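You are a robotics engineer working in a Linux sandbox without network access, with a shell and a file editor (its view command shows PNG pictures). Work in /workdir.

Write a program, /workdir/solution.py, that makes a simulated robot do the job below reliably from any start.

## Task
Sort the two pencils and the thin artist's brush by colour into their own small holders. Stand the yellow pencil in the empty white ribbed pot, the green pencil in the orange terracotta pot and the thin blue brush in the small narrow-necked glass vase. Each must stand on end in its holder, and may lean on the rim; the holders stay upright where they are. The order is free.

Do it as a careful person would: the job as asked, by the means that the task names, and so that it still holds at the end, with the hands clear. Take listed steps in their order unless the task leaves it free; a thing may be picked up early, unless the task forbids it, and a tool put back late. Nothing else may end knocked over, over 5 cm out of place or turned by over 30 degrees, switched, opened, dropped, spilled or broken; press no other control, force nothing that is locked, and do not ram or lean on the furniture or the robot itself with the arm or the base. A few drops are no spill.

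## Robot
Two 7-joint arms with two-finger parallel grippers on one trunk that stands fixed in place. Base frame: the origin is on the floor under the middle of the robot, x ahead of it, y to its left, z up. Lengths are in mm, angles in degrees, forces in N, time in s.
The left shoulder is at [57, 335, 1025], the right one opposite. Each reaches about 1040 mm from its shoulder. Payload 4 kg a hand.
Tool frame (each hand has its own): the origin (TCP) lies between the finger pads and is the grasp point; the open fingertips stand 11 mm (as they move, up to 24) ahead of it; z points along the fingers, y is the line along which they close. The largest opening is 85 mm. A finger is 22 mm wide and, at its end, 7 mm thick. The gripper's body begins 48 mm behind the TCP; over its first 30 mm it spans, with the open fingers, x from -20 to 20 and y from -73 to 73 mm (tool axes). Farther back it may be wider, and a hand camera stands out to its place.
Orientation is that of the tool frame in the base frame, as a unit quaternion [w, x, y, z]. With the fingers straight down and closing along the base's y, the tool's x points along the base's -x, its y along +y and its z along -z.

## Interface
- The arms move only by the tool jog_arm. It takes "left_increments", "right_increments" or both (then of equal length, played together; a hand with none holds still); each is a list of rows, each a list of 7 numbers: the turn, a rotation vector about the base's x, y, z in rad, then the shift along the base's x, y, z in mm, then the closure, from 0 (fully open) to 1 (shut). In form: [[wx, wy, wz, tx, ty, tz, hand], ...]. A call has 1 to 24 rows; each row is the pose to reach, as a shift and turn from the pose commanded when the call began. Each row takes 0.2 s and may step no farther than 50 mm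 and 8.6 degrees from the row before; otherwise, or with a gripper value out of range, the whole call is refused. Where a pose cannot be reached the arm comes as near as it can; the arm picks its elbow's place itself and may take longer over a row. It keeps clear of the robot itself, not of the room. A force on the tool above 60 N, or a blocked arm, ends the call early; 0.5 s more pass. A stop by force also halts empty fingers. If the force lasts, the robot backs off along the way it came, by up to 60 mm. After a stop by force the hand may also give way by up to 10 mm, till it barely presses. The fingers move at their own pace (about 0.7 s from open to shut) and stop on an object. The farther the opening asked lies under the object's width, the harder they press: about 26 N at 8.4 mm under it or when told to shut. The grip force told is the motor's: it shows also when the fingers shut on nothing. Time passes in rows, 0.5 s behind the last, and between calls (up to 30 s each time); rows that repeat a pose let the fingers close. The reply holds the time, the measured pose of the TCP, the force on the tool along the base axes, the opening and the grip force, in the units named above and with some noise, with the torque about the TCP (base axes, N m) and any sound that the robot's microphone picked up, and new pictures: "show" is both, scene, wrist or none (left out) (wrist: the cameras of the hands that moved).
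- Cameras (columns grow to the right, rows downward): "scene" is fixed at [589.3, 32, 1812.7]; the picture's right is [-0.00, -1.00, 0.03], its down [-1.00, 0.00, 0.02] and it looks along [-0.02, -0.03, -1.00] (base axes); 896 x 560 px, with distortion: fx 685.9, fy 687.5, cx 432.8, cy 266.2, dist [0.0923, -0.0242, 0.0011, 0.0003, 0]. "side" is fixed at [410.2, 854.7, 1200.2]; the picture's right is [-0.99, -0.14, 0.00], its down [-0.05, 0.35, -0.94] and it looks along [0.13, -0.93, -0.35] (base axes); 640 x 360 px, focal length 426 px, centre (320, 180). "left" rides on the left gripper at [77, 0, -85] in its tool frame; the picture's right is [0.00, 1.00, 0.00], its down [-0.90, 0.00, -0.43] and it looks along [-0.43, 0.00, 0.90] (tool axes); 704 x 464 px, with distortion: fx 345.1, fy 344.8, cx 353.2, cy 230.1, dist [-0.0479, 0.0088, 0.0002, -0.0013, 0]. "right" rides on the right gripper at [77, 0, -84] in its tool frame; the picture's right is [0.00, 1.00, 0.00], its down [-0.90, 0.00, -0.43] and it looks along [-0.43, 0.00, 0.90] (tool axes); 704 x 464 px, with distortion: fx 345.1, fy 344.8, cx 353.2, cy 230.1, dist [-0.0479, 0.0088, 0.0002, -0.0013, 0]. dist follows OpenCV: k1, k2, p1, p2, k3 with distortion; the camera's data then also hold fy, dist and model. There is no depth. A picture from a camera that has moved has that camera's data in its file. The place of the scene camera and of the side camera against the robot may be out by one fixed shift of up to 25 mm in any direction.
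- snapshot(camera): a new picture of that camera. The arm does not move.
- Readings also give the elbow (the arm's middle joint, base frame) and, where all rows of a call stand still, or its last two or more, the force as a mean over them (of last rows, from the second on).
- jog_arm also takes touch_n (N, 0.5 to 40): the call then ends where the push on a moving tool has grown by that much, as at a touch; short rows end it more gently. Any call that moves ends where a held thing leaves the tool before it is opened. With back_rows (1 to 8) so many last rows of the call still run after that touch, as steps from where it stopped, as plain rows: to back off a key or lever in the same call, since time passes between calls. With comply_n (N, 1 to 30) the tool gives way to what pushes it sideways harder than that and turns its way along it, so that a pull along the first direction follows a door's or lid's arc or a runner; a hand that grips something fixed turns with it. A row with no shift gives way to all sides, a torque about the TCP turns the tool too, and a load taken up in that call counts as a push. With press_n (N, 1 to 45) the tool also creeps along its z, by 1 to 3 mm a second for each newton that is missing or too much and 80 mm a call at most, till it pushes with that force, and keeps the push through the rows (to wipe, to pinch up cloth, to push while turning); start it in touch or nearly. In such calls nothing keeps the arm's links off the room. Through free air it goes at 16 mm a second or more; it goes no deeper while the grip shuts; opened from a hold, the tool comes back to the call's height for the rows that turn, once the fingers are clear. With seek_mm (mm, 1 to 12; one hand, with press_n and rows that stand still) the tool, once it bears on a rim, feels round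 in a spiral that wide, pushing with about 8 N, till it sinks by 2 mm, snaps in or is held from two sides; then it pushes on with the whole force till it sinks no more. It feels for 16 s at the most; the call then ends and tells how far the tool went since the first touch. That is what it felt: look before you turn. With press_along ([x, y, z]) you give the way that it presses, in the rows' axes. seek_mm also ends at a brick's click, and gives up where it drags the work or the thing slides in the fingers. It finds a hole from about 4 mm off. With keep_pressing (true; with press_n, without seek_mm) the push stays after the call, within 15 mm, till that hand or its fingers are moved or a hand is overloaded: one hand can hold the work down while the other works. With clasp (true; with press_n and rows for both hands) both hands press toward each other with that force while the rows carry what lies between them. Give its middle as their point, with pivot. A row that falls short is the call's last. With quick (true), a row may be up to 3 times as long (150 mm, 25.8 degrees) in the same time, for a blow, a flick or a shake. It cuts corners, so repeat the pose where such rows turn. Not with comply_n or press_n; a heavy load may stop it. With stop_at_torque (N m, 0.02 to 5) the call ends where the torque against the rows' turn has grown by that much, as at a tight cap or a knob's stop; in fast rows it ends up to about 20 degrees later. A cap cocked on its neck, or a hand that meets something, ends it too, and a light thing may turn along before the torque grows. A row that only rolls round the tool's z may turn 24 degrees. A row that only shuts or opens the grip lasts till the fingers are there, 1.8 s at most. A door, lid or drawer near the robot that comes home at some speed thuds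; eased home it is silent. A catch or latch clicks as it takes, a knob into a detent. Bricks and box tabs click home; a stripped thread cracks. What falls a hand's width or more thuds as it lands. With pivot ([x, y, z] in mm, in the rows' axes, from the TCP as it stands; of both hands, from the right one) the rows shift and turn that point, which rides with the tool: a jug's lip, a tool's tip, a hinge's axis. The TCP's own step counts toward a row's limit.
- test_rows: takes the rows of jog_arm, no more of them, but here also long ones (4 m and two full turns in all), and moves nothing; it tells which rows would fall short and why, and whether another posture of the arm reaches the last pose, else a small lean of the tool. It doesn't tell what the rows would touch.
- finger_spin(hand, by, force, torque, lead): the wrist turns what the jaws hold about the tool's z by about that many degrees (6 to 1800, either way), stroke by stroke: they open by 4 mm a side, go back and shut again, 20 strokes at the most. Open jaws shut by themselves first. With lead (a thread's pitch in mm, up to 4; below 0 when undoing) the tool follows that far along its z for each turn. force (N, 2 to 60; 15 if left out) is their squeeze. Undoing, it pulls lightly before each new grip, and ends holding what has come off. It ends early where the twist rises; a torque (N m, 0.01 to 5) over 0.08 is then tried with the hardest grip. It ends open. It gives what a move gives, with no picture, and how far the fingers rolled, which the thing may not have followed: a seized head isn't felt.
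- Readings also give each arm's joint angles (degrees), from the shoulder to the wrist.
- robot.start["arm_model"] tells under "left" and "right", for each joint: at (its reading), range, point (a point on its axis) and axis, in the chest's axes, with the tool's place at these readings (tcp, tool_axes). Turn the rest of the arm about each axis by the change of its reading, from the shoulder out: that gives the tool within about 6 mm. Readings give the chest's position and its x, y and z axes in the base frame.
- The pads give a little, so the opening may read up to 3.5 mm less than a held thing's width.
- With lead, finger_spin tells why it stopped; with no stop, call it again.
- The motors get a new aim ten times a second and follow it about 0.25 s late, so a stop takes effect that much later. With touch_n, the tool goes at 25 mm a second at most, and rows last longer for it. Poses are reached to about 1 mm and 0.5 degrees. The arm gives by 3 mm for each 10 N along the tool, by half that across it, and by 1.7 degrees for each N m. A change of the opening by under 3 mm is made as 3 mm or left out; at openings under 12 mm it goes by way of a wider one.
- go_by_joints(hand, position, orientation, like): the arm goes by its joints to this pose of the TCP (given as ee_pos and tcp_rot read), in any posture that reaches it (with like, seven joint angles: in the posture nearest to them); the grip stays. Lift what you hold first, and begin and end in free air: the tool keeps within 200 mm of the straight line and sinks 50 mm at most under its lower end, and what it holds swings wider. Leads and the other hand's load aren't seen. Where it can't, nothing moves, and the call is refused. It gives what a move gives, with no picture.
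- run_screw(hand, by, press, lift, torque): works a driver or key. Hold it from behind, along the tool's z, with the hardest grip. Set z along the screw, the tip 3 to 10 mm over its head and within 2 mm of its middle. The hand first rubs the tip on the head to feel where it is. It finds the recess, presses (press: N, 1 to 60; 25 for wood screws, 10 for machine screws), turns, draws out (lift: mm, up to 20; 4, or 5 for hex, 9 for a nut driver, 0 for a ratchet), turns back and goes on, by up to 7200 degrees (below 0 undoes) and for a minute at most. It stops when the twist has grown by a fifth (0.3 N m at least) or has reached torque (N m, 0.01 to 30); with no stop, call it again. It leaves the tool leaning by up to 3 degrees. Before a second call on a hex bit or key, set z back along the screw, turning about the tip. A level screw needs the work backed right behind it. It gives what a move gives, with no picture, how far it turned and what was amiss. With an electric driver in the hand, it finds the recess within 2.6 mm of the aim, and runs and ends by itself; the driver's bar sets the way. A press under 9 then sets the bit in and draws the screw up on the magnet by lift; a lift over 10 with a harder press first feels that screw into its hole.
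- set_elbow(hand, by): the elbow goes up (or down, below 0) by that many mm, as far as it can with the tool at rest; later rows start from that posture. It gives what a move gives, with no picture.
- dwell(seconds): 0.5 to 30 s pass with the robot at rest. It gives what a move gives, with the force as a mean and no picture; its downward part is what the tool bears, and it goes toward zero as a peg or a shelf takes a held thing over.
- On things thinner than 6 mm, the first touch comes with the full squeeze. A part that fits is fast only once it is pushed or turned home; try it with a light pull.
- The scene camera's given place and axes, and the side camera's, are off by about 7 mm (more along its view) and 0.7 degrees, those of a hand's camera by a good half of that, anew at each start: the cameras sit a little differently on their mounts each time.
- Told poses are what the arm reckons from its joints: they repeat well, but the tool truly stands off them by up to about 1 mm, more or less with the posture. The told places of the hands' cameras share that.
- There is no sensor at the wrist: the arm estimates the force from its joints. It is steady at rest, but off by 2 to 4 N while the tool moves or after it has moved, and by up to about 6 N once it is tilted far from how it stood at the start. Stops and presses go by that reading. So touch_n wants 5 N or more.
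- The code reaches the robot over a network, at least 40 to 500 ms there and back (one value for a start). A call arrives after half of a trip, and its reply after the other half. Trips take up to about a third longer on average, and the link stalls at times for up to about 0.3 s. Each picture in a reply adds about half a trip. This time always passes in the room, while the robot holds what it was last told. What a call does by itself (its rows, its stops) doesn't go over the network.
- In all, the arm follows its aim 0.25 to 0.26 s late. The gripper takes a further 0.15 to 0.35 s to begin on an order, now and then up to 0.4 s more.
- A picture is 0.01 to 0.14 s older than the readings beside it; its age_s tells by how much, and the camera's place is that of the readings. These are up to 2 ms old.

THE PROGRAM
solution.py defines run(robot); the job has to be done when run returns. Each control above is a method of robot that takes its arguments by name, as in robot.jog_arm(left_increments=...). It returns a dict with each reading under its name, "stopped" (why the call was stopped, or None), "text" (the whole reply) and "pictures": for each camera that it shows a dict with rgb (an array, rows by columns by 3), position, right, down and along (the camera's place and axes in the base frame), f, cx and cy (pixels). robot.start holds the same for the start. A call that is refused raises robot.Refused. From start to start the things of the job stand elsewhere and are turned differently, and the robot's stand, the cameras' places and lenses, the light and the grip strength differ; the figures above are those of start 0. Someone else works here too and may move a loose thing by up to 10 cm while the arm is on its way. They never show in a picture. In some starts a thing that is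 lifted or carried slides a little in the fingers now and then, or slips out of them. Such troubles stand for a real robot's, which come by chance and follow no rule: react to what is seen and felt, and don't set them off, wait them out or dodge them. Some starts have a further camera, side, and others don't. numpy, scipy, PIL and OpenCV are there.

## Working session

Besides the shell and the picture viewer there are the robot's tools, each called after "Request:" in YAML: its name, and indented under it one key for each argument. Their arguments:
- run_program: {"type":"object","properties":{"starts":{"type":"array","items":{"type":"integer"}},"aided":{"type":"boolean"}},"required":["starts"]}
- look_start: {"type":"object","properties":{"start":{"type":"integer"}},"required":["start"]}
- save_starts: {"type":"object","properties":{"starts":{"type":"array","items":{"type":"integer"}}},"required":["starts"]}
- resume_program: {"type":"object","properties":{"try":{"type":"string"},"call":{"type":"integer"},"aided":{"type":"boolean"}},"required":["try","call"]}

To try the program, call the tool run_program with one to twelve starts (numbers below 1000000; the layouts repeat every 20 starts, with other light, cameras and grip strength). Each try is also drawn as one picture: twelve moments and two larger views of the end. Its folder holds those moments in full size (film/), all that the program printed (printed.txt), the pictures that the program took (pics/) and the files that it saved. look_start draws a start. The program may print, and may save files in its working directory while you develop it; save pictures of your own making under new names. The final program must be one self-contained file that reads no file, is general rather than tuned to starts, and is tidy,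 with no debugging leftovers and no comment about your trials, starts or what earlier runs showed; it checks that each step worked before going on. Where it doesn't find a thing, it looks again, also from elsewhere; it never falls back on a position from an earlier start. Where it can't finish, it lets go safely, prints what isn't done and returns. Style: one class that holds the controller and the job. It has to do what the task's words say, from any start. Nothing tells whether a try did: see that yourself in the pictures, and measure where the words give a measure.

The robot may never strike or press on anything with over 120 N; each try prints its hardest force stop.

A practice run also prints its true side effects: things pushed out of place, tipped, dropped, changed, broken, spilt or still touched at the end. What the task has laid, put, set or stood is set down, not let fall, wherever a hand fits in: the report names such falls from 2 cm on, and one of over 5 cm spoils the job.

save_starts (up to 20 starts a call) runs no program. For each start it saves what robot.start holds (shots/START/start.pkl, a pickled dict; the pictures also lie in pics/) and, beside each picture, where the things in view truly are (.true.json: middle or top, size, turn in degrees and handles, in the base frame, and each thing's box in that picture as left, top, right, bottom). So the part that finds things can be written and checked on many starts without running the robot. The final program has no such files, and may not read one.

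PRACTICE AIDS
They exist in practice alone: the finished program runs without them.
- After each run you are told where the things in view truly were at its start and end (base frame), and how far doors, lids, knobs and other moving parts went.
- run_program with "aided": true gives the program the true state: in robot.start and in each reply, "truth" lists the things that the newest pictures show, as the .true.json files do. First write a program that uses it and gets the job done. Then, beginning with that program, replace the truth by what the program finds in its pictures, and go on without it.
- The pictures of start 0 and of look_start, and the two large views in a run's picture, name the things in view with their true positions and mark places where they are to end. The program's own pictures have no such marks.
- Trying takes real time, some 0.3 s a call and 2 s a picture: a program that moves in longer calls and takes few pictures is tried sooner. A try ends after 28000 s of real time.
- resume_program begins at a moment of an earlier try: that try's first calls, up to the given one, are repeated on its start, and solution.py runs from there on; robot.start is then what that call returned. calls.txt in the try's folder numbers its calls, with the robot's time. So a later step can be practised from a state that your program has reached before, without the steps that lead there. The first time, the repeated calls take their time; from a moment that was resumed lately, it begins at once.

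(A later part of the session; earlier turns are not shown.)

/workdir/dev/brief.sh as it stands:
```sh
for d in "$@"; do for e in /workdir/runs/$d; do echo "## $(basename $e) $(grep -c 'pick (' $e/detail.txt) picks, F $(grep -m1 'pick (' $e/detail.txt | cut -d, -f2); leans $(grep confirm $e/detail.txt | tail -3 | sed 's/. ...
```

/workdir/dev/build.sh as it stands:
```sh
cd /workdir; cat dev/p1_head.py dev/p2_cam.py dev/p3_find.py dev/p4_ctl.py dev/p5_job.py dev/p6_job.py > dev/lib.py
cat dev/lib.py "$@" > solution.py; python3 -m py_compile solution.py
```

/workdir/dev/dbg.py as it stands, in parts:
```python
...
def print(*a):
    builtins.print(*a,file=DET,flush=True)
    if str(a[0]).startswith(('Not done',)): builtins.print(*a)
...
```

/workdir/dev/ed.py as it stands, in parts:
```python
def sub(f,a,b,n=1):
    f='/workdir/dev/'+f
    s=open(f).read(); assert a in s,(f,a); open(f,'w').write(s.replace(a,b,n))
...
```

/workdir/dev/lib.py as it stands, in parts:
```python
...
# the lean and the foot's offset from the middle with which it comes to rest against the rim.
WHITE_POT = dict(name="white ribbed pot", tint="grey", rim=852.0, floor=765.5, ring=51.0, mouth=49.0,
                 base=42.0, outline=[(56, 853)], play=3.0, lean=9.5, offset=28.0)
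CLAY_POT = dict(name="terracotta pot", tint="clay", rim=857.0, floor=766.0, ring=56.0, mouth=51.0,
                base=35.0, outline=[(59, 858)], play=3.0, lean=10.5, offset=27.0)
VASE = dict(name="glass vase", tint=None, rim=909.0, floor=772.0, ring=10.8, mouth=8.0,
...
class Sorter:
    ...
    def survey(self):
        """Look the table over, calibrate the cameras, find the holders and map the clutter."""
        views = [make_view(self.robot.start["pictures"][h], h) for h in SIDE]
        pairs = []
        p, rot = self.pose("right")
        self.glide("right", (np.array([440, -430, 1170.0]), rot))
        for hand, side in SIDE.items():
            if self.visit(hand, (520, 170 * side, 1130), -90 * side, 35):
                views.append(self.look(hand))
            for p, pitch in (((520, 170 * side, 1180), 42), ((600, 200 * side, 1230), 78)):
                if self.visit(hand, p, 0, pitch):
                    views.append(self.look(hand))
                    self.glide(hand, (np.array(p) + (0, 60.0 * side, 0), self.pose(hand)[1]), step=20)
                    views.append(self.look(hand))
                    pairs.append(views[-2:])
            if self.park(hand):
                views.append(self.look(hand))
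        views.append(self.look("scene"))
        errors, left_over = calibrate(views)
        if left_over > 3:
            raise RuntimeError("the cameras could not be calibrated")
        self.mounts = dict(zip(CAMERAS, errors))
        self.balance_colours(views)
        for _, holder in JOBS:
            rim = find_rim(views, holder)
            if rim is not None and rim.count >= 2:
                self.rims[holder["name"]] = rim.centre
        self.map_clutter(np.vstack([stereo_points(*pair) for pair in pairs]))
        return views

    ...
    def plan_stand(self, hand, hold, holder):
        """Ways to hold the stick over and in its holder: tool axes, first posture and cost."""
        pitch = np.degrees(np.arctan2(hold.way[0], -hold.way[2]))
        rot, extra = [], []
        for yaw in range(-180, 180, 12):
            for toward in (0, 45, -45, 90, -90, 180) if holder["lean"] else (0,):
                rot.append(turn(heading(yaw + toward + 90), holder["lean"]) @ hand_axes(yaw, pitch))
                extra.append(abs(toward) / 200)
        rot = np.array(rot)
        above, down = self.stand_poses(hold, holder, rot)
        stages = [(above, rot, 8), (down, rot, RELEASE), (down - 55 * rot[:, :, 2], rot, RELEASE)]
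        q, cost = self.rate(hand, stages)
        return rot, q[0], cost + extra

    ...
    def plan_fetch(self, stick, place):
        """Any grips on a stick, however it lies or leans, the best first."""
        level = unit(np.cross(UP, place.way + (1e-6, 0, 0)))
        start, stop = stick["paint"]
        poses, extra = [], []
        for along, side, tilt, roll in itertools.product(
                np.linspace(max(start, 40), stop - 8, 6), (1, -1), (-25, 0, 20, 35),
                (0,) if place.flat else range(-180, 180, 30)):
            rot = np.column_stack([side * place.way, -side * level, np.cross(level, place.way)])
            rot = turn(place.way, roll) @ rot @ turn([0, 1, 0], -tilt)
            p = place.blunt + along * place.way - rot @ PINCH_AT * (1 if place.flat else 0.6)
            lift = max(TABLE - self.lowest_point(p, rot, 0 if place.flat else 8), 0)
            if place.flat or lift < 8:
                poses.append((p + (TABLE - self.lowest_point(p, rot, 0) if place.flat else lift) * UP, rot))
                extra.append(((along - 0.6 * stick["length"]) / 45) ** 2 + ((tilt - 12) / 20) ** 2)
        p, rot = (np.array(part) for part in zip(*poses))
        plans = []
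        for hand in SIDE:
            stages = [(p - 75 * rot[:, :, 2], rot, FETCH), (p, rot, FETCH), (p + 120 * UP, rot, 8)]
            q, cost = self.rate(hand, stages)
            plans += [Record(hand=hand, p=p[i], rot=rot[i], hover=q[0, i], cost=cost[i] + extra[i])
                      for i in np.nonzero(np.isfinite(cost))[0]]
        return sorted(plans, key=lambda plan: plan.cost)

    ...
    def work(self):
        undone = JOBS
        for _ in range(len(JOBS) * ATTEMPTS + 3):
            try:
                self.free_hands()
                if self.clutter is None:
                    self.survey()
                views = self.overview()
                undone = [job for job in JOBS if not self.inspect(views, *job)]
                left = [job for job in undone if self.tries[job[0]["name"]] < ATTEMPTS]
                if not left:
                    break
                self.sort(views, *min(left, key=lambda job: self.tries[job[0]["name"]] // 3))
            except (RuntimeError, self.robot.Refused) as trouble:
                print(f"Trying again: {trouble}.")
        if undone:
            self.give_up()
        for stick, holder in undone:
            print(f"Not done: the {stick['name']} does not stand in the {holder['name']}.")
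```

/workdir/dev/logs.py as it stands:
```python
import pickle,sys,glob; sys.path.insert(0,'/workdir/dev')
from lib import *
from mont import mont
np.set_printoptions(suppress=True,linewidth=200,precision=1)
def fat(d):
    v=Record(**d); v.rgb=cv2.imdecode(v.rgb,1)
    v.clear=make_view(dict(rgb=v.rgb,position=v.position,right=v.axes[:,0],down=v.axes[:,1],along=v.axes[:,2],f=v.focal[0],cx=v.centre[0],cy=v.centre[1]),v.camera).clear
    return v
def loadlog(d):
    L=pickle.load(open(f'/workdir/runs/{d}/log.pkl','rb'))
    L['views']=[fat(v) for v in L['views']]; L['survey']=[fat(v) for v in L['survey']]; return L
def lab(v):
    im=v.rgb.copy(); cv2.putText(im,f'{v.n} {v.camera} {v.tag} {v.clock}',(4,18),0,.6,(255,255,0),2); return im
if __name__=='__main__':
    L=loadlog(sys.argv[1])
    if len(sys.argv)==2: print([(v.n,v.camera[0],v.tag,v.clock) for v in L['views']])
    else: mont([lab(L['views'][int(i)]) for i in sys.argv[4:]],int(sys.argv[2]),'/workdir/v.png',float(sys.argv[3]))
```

```bash
cd /workdir && sed -n '34,62p' runs/018_start26/detail.txt | cut -c1-170; sed -n '46,66p' runs/018_start29/detail.txt | cut -c1-170
```

```text
 240.6 confirm ('blue', False)
 240.6 locate_stick ('blue', '[473.3 -78.6 764.6] 14.8 up 0')
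 240.6 plan_pick [('l', 0, 10, 3.1), ('r', 0, 10, 3.3), ('r', 0, 20, 3.4), ('l', 0, 20, 3.5)]
 261.9 lower (-0.1, [-1.0, 0.5, 2.4])
 268.3 pick ('left', 44.9, 'w=8.4 tip [-157.5   49. ] ang 80.0 mid [472.6 -80.  864.4]')
 277.7 carry ('w=8.4 tip [-157.5   49. ] ang 80.0 mid [ 519.2 -345.  1050.8]', [0.49, -0.85, -0.17])
 280.6 check_rim [ 521.  -345.1  909. ]
 280.6 measure_hold (False, 'w=8.4 tip [-157.5   49. ] ang 80.0 mid [ 519.2 -345.1 1051.1]', [[519, -345, 1053]], 34)
Lining up again: the blue brush could not be lined up with the glass vase.
 290.5 carry ('w=8.4 tip [-157.5   49. ] ang 80.0 mid [ 517.9 -342.7 1053.7]', [0.8, -0.58, -0.17])
 293.0 check_rim [ 521.  -345.2  909. ]
 293.0 measure_hold (True, 'w=8.4 tip [-155.4   51.5] ang 79.1 mid [ 518.8 -342.8 1056.2]', [[518, -342, 1056]], 37)
 295.3 check_rim [ 520.9 -345.   909. ]
 295.3 measure_hold (False, 'w=8.4 tip [-155.4   51.5] ang 79.1 mid [ 522.3 -345.4 1037. ]', [[521, -345, 1037]], 38)
Lining up again: the blue brush could not be lined up with the glass vase.
   REFUSED left [ 44.5  18.6   0.   97.3 -66.   17.7  72.8] it found no way there; nothing moved
   REFUSED left [ 40.1  30.8 -10.9  82.  -77.   13.2  88.8] it found no way there; nothing moved
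 313.2 carry ('w=8.4 tip [-155.4   51.5] ang 79.1 mid [ 519.9 -345.6 1050.9]', [-0.1, -0.98, -0.19])
 316.7 check_rim [ 521.  -344.9  909. ]
 316.7 measure_hold (True, 'w=8.4 tip [-155.    51.7] ang 78.9 mid [ 519.8 -345.8 1051.6]', [[520, -345, 1052]], 41)
 318.7 check_rim [ 520.9 -344.9  909. ]
 318.7 measure_hold (True, 'w=8.4 tip [-156.1   51.5] ang 79.1 mid [ 521.6 -345.3 1036. ]', [[521, -344, 1037]], 42)
 322.6 lower (0.0, [0.3, -2.4, 1.2])
 322.6 check_rim [ 521.  -344.8  909. ]
 331.6 lower (-0.8, [0.7, -2.2, 1.3])
 349.6 confirm ('yellow', (array([750. , 134.5, 833.5]), 39))
 349.6 confirm ('green', (array([735.7, -76.6, 833.5]), 39))
 349.6 confirm ('blue', (array([ 521.6, -340.2,  883.8]), 3))
 350.9 confirm ('green', (array([798.9, 175.9, 849.9]), 15))
 350.9 confirm ('blue', False)
 350.9 locate_stick ('blue', '[ 540.4 -198.9  764.6] 108.8 up -0')
 350.9 plan_pick [('r', 0, 20, 2.6), ('r', 0, 10, 2.9), ('l', 0, 20, 3.2), ('r', 0, 30, 3.3)]
 366.7 lower (-0.1, [0.4, -1.4, 4.3])
 373.0 pick ('right', 37.7, 'w=8.0 tip [-147.2   76.7] ang 70.0 mid [ 543.4 -203.6  864.4]')
 382.6 carry ('w=7.6 tip [-147.2   76.7] ang 70.0 mid [ 686.9  -14.  1051.1]', [0.86, 0.38, -0.34])
 387.4 check_rim [687.9 -16.4 909. ]
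 387.4 measure_hold (False, 'w=7.6 tip [-147.2   76.7] ang 70.0 mid [ 686.9  -14.1 1051.1]', [[689, -13, 1055]], 44)
Lining up again: the blue brush could not be lined up with the glass vase.
 400.8 carry ('w=7.6 tip [-147.2   76.7] ang 70.0 mid [ 687.5  -15.5 1050.5]', [0.63, 0.7, -0.34])
 406.7 check_rim [687.7 -15.5 909. ]
 406.7 measure_hold (True, 'w=7.6 tip [-142.2   81. ] ang 67.9 mid [ 688.6  -14.2 1053.6]', [[689, -14, 1054]], 47)
 408.7 check_rim [687.6 -15.5 909. ]
 408.7 measure_hold (True, 'w=7.6 tip [-142.2   80.9] ang 68.0 mid [ 687.8  -15.3 1037.5]', [[688, -15, 1038]], 48)
 412.6 lower (0.0, [1.1, -0.2, 3.2])
 412.6 check_rim [687.4 -15.5 909. ]
 421.5 lower (-0.1, [2.3, -0.5, 0.8])
 445.7 confirm ('yellow', (array([995.2,  15.3, 852. ]), 6))
 445.7 confirm ('green', (array([798.9, 175.9, 849.9]), 15))
 445.7 confirm ('blue', (array([687.6, -18.3, 884. ]), 1))
```

```bash
cd /workdir && cat dev/holdview.py; python3 dev/holdview.py 018_start26:34,38,41 018_start29:44,47
```

```text
import sys; sys.path.insert(0,'/workdir/dev')
from logs import *
ims=[]
for a in sys.argv[1:]:
    d,ns=a.split(':'); V=loadlog(d)['views']
    for n in ns.split(','):
        v=V[int(n)]; h=[k for k in SIDE if v.held[k]][0]; H=v.held[h]; p,R=v.poses[h]
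        w=R@H['way']; s=np.cross(R[:,1],w); tip=p+R@H['tip']
        pts=grid(tip+w*230-s*45,s*.5,-w*.5,180,600)
        rgb=sample(v,pts,v.rgb)[0]; t=sample(v,pts,tint_map(v,H['stick']['tint']))[0]
        t=np.dstack([np.uint8(np.clip((t+.15)/0.4,0,1)*255)]*3); im=np.hstack([rgb,t]); im[460,::4]=(255,0,0); ims.append(im)
cv2.imwrite('/workdir/v.png',np.hstack(ims)[...,::-1])
```

View /workdir/v.png

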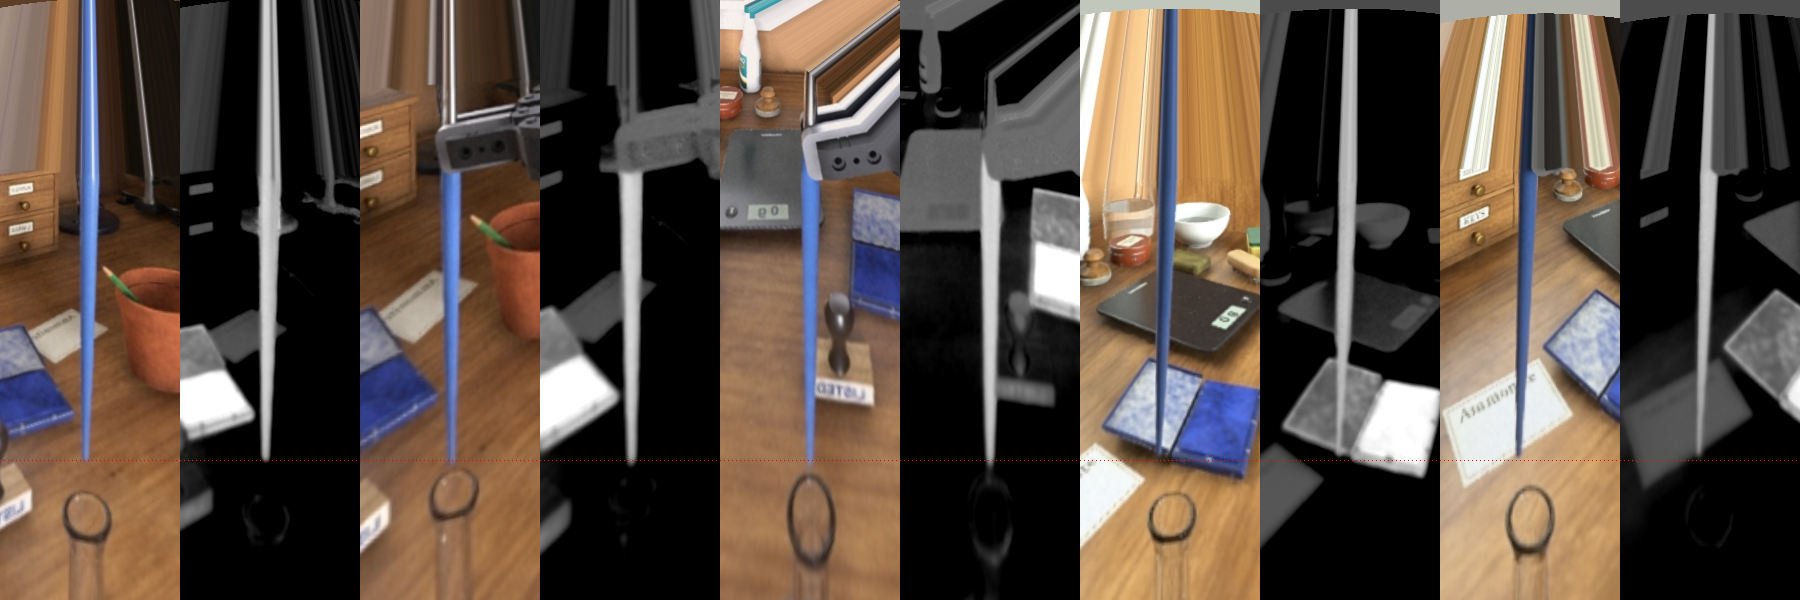

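```bash
cd /workdir/dev && python3 - <<'E'
from ed import *
sub('p1_head.py','''mouth=49.0,
                 base=42.0, outline=[(56, 853)], play=3.0, lean=9.5, offset=28.0)''','''mouth=49.0,
                 base=42.0, outline=[(56, 853)], play=2.0, lean=7.7, offset=33.0)''')
sub('p1_head.py','''mouth=51.0,
                base=35.0, outline=[(59, 858)], play=3.0, lean=10.5, offset=27.0)''','''mouth=52.0,
                base=37.0, outline=[(59, 858)], play=2.0, lean=10.4, offset=31.0)''')
sub('p5_job.py','''        p, rot = (np.array(part) for part in zip(*poses))
''','''        if not poses:
            return []
        p, rot = (np.array(part) for part in zip(*poses))
''')
sub('p4_ctl.py','        if left_over > 3:\n','        if left_over > 3 or not pairs:\n')
sub('p6_job.py','except (RuntimeError, self.robot.Refused) as trouble:\n                print(f"Trying','except (RuntimeError, ValueError, self.robot.Refused) as trouble:\n                print(f"Trying')
sub('p5_job.py','extra.append(abs(toward) / 200)','extra.append(abs(toward) / 120)')
E
cd /workdir; sh dev/build.sh dev/dbg.py dev/trace.py; awk 'length>110{print FILENAME":"FNR": "length}' dev/p?_*.py; python3 -m pyflakes dev/lib.py 2>&1 | head
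```

```text
dev/p3_find.py:36: 118
dev/p3_find.py:125: 116
dev/p4_ctl.py:68: 112
dev/p4_ctl.py:158: 111
dev/p4_ctl.py:172: 114
dev/p5_job.py:104: 111
dev/p5_job.py:142: 113
dev/p6_job.py:30: 113
dev/p6_job.py:146: 116
dev/p6_job.py:246: 126
python3.13: No module named pyflakes
```

Request:
run_program:
  starts: [15,24,26,35,42,47]
  aided: true

```text
start 15: the program ran to its end; ended at 332 s after 130 calls; force stops 0; side effects: none; picture: runs/022_start15/film.png
truly, at the start (base frame, mm): pencil middle [513.0, 162.0, 764.0], turned 12.0 degrees; ribbed pot middle [845.0, 75.0, 807.0], turned 17.0 degrees; pencil middle [493.0, 20.0, 764.0], turned 152.0 degrees; spare pot top [789.0, -75.0, 767.0], turned 93.0 degrees; art brush middle [655.0, -128.0, 765.0], turned -121.0 degrees; bud vase top [656.0, -394.0, 772.0], turned 79.0 degrees; bud vase middle [656.0, -394.0, 835.0], turned 79.0 degrees
truly, at the end (base frame, mm): pencil middle [860.0, 60.0, 829.0], turned 142.0 degrees; ribbed pot middle [845.0, 75.0, 807.0], turned 17.0 degrees; pencil middle [822.0, -41.0, 851.0], turned 54.0 degrees; spare pot top [789.0, -75.0, 767.0], turned 93.0 degrees; art brush middle [656.0, -395.0, 885.0], turned -5.0 degrees; bud vase top [656.0, -394.0, 772.0], turned 79.0 degrees; hand vacuum power button middle [766.0, 483.0, 912.0], slid to -0.0 (shut 0.0, open 2.0)
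truly, parts that move: hand vacuum power button slides from 0 (shut) to 2 (open) mm: -0 at the start, -0 to -0 on the way, -0 at the end; ink pad lid turns from 0 (shut) to 172 (open) degrees: 172 at the start, 172 to 172 on the way, 172 at the end; left table drawer slides from 0 (shut) to 290 (open) mm: 0 at the start, 0 to 0 on the way, 0 at the end; specimen scale tare button slides from 0 (shut) to 2 (open) mm: -0 at the start, -0 to -0 on the way, -0 at the end

start 24: the program ran to its end; ended at 340 s after 129 calls; force stops 0; side effects: none; picture: runs/022_start24/film.png
truly, at the start (base frame, mm): pencil middle [441.0, 178.0, 764.0], turned 44.0 degrees; ribbed pot middle [730.0, 48.0, 807.0], turned 88.0 degrees; pencil middle [490.0, 19.0, 764.0], turned 153.0 degrees; spare pot top [730.0, -100.0, 767.0], turned -90.0 degrees; art brush middle [492.0, -176.0, 765.0], turned 126.0 degrees; bud vase top [455.0, -372.0, 772.0], turned 47.0 degrees; bud vase middle [455.0, -372.0, 835.0], turned 47.0 degrees; small moss ball middle [695.0, 285.0, 850.0], turned -90.0 degrees; moss crumb middle [664.0, 203.0, 763.0], turned -22.0 degrees; moss crumb middle [682.0, 153.0, 764.0], turned -59.0 degrees; moss crumb middle [690.0, 215.0, 764.0], turned 2.0 degrees; grey pot middle [695.0, 285.0, 791.0], turned -90.0 degrees; moss crumb middle [720.0, 194.0, 764.0], turned -75.0 degrees; rubber stamp middle [675.0, -370.0, 799.0], turned -90.0 degrees
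truly, at the end (base frame, mm): pencil middle [769.0, 73.0, 851.0], turned -149.0 degrees; ribbed pot middle [730.0, 48.0, 807.0], turned 88.0 degrees; pencil middle [770.0, -126.0, 852.0], turned -26.0 degrees; spare pot top [730.0, -100.0, 767.0], turned -90.0 degrees; art brush middle [455.0, -372.0, 885.0], turned 96.0 degrees; bud vase top [455.0, -372.0, 772.0], turned 47.0 degrees; bud vase middle [455.0, -372.0, 835.0], turned 47.0 degrees; hand vacuum power button middle [716.0, 483.0, 912.0], slid to -0.0 (shut 0.0, open 2.0)
truly, parts that move: hand vacuum power button slides from 0 (shut) to 2 (open) mm: -0 at the start, -0 to -0 on the way, -0 at the end; specimen scale tare button slides from 0 (shut) to 2 (open) mm: -0 at the start, -0 to -0 on the way, -0 at the end; ink pad lid turns from 0 (shut) to 172 (open) degrees: 172 at the start, 172 to 172 on the way, 172 at the end

start 26: the program ran to its end; ended at 382 s after 159 calls; force stops 0; side effects: none; picture: runs/022_start26/film.png
truly, at the start (base frame, mm): pencil middle [565.0, 241.0, 764.0], turned 178.0 degrees; ribbed pot middle [747.0, 105.0, 807.0], turned 59.0 degrees; pencil middle [418.0, 99.0, 764.0], turned -114.0 degrees; spare pot top [730.0, -50.0, 767.0], turned -90.0 degrees; art brush middle [475.0, -79.0, 765.0], turned 15.0 degrees; bud vase top [521.0, -345.0, 772.0], turned -68.0 degrees; small moss ball middle [695.0, 335.0, 850.0], turned -90.0 degrees; moss crumb middle [682.0, 203.0, 764.0], turned -59.0 degrees; moss crumb middle [664.0, 253.0, 763.0], turned -22.0 degrees; bud vase middle [521.0, -345.0, 835.0], turned -68.0 degrees; moss crumb middle [690.0, 265.0, 764.0], turned 2.0 degrees; moss crumb middle [720.0, 244.0,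 764.0], turned -75.0 degrees; grey pot middle [695.0, 335.0, 791.0], turned -90.0 degrees; terracotta pot middle [730.0, -50.0, 809.0], turned -90.0 degrees
truly, at the end (base frame, mm): pencil middle [771.0, 144.0, 851.0], turned 46.0 degrees; ribbed pot middle [747.0, 105.0, 807.0], turned 59.0 degrees; pencil middle [770.0, -24.0, 851.0], turned 34.0 degrees; spare pot top [730.0, -50.0, 767.0], turned -90.0 degrees; art brush middle [520.0, -345.0, 885.0], turned -93.0 degrees; bud vase top [521.0, -345.0, 772.0], turned -68.0 degrees; hand vacuum power button middle [716.0, 533.0, 912.0], slid to -0.0 (shut 0.0, open 2.0); bud vase middle [521.0, -345.0, 835.0], turned -68.0 degrees
truly, parts that move: hand vacuum power button slides from 0 (shut) to 2 (open) mm: -0 at the start, -0 to -0 on the way, -0 at the end; specimen scale tare button slides from 0 (shut) to 2 (open) mm: -0 at the start, -0 to -0 on the way, -0 at the end; ink pad lid turns from 0 (shut) to 172 (open) degrees: 172 at the start, 172 to 172 on the way, 172 at the end

start 35: the program ran to its end; ended at 357 s after 160 calls; force stops 0; side effects: none; picture: runs/022_start35/film.png
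truly, at the start (base frame, mm): pencil middle [513.0, 162.0, 764.0], turned 12.0 degrees; ribbed pot middle [845.0, 75.0, 807.0], turned 17.0 degrees; pencil middle [493.0, 20.0, 764.0], turned 152.0 degrees; spare pot top [789.0, -75.0, 767.0], turned 93.0 degrees; art brush middle [655.0, -128.0, 765.0], turned -121.0 degrees; bud vase top [656.0, -394.0, 772.0], turned 79.0 degrees; bud vase middle [656.0, -394.0, 835.0], turned 79.0 degrees; rubber stamp middle [725.0, -370.0, 799.0], turned -90.0 degrees; small moss ball middle [745.0, 285.0, 850.0], turned -90.0 degrees; moss crumb middle [714.0, 203.0, 763.0], turned -22.0 degrees; moss crumb middle [732.0, 153.0, 764.0], turned -59.0 degrees
truly, at the end (base frame, mm): pencil middle [865.0, 34.0, 851.0], turned 113.0 degrees; ribbed pot middle [845.0, 75.0, 807.0], turned 17.0 degrees; pencil middle [742.0, -80.0, 852.0], turned -176.0 degrees; spare pot top [789.0, -75.0, 767.0], turned 93.0 degrees; art brush middle [656.0, -394.0, 885.0], turned 65.0 degrees; bud vase top [656.0, -394.0, 772.0], turned 79.0 degrees; hand vacuum power button middle [766.0, 483.0, 912.0], slid to -0.0 (shut 0.0, open 2.0)
truly, parts that move: hand vacuum power button slides from 0 (shut) to 2 (open) mm: -0 at the start, -0 to -0 on the way, -0 at the end; left table drawer slides from 0 (shut) to 290 (open) mm: 0 at the start, 0 to 0 on the way, 0 at the end; ink pad lid turns from 0 (shut) to 172 (open) degrees: 172 at the start, 172 to 172 on the way, 172 at the end; specimen scale tare button slides from 0 (shut) to 2 (open) mm: -0 at the start, -0 to -0 on the way, -0 at the end

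start 42: the program ran to its end; ended at 327 s after 145 calls; force stops 0; side effects: none; picture: runs/022_start42/film.png
truly, at the start (base frame, mm): pencil middle [641.0, 99.0, 764.0], turned -119.0 degrees; ribbed pot middle [846.0, 71.0, 807.0], turned -91.0 degrees; pencil middle [486.0, -14.0, 764.0], turned 112.0 degrees; spare pot top [680.0, -94.0, 767.0], turned -57.0 degrees; art brush middle [538.0, -224.0, 765.0], turned 95.0 degrees; bud vase top [635.0, -254.0, 772.0], turned 108.0 degrees; small moss ball middle [745.0, 285.0, 850.0], turned -90.0 degrees; moss crumb middle [714.0, 203.0, 763.0], turned -22.0 degrees; bud vase middle [635.0, -254.0, 835.0], turned 108.0 degrees; terracotta pot middle [680.0, -94.0, 809.0], turned -57.0 degrees; moss crumb middle [732.0, 153.0, 764.0], turned -59.0 degrees; moss crumb middle [740.0, 215.0, 764.0], turned 2.0 degrees; grey pot middle [745.0, 285.0, 791.0], turned -90.0 degrees
truly, at the end (base frame, mm): pencil middle [868.0, 31.0, 852.0], turned -52.0 degrees; ribbed pot middle [846.0, 71.0, 807.0], turned -91.0 degrees; pencil middle [725.0, -78.0, 851.0], turned 30.0 degrees; spare pot top [680.0, -94.0, 767.0], turned -57.0 degrees; art brush middle [635.0, -253.0, 885.0], turned -4.0 degrees; bud vase top [635.0, -254.0, 772.0], turned 108.0 degrees; hand vacuum power button middle [766.0, 483.0, 912.0], slid to -0.0 (shut 0.0, open 2.0)
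truly, parts that move: hand vacuum power button slides from 0 (shut) to 2 (open) mm: -0 at the start, -0 to -0 on the way, -0 at the end; ink pad lid turns from 0 (shut) to 172 (open) degrees: 172 at the start, 172 to 172 on the way, 172 at the end; specimen scale tare button slides from 0 (shut) to 2 (open) mm: -0 at the start, -0 to -0 on the way, -0 at the end

start 47: the program ran to its end; ended at 303 s after 131 calls; force stops 0; side effects: none; picture: runs/022_start47/film.png
truly, at the start (base frame, mm): pencil middle [563.0, 165.0, 764.0], turned -43.0 degrees; ribbed pot middle [810.0, 130.0, 807.0], turned -90.0 degrees; pencil middle [495.0, 54.0, 764.0], turned -6.0 degrees; spare pot top [709.0, -70.0, 767.0], turned 110.0 degrees; art brush middle [493.0, -70.0, 765.0], turned -35.0 degrees; bud vase top [409.0, -259.0, 772.0], turned -2.0 degrees; bud vase middle [409.0, -259.0, 835.0], turned -2.0 degrees; small moss ball middle [695.0, 335.0, 850.0], turned -90.0 degrees; moss crumb middle [682.0, 203.0, 764.0], turned -59.0 degrees; moss crumb middle [664.0, 253.0, 763.0], turned -22.0 degrees; moss crumb middle [690.0, 265.0, 764.0], turned 2.0 degrees; terracotta pot middle [709.0, -70.0, 809.0], turned 110.0 degrees; rubber stamp middle [675.0, -320.0, 799.0], turned -90.0 degrees; moss crumb middle [720.0, 244.0, 764.0], turned -75.0 degrees; grey pot middle [695.0, 335.0, 791.0], turned -90.0 degrees
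truly, at the end (base frame, mm): pencil middle [850.0, 110.0, 852.0], turned -20.0 degrees; ribbed pot middle [810.0, 130.0, 807.0], turned -90.0 degrees; pencil middle [753.0, -54.0, 852.0], turned 22.0 degrees; spare pot top [709.0, -70.0, 767.0], turned 110.0 degrees; art brush middle [408.0, -258.0, 884.0], turned 102.0 degrees; bud vase top [409.0, -259.0, 772.0], turned -2.0 degrees; hand vacuum power button middle [716.0, 533.0, 912.0], slid to -0.0 (shut 0.0, open 2.0); bud vase middle [409.0, -259.0, 835.0], turned -2.0 degrees
truly, parts that move: hand vacuum power button slides from 0 (shut) to 2 (open) mm: -0 at the start, -0 to -0 on the way, -0 at the end; specimen scale tare button slides from 0 (shut) to 2 (open) mm: -0 at the start, -0 to -0 on the way, -0 at the end; right table drawer slides from 0 (shut) to 290 (open) mm: 0 at the start, 0 to 0 on the way, 0 at the end; left table drawer slides from 0 (shut) to 290 (open) mm: 0 at the start, 0 to 0 on the way, 0 at the end; ink pad lid turns from 0 (shut) to 172 (open) degrees: 172 at the start, 172 to 172 on the way, 172 at the end; fossils drawer slides from 0 (shut) to 150 (open) mm: 0 at the start, 0 to 0 on the way, 0 at the end
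```

```bash
cd /workdir && sh dev/brief.sh '022*' | grep -v REFUSED; grep -h Lining runs/022*/detail.txt; python3 dev/slide.py '022*'
```

```text
## 022_start15 3 picks, F  36.2; leans 44 14 1 
## 022_start24 3 picks, F  32.9; leans 6 9 8 
## 022_start26 3 picks, F  45.4; leans 7 9 3 
 115.9 pick raised the yellow pencil is not where it was seen
## 022_start35 3 picks, F  41.1; leans 10 14 2 
 105.1 pick raised the yellow pencil is not where it was seen
 287.0 carry raised there is no way to the glass vase
## 022_start42 3 picks, F  43.6; leans 6 14 6 
## 022_start47 3 picks, F  26.0; leans 5 11 8 
Lining up again: the blue brush could not be lined up with the glass vase.
Lining up again: the blue brush could not be lined up with the glass vase.
Lining up again: there is no way to the glass vase.
Lining up again: the blue brush could not be lined up with the glass vase.
Lining up again: the blue brush could not be lined up with the glass vase.
green False 022_start15 r  toward -1 pitch -30 lean 10.6 off 30.8 low [-2.0] F 36.2 end 0
green False 022_start24 r  toward -49 pitch -27 lean 10.6 off 31.1 low [0.2] F 32.9 end 3
green False 022_start26 l  toward 48 pitch -27 lean 10.3 off 31.1 low [-1.4] F 45.4 end -1
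green False 022_start35 l  toward -93 pitch -20 lean 10.3 off 31.0 low [-2.7] F 41.1 end -1
green False 022_start42 r  toward 0 pitch -30 lean 10.4 off 31.0 low [0.5] F 43.6 end -1
green False 022_start47 l  toward 48 pitch -26 lean 10.5 off 30.2 low [-2.1] F 26.0 end -1
yellow False 022_start24 l flip toward 48 pitch -24 lean 7.3 off 33.6 low [-0.9] F 32.9 end 1
yellow False 022_start26 r  toward 2 pitch -27 lean 7.8 off 33.7 low [-3.9] F 45.4 end -5
yellow False 022_start35 l flip toward 0 pitch -28 lean 7.8 off 32.4 low [-2.1] F 41.1 end 0
yellow False 022_start42 l  toward 1 pitch -28 lean 8.1 off 32.1 low [-3.4] F 43.6 end 0
yellow False 022_start47 l  toward 1 pitch -28 lean 7.9 off 33.0 low [-3.0] F 26.0 end -3
yellow True 022_start15 r flip toward 0 pitch -27 lean 7.3 off 34.9 low [-5.5] F 36.2 end -95
```

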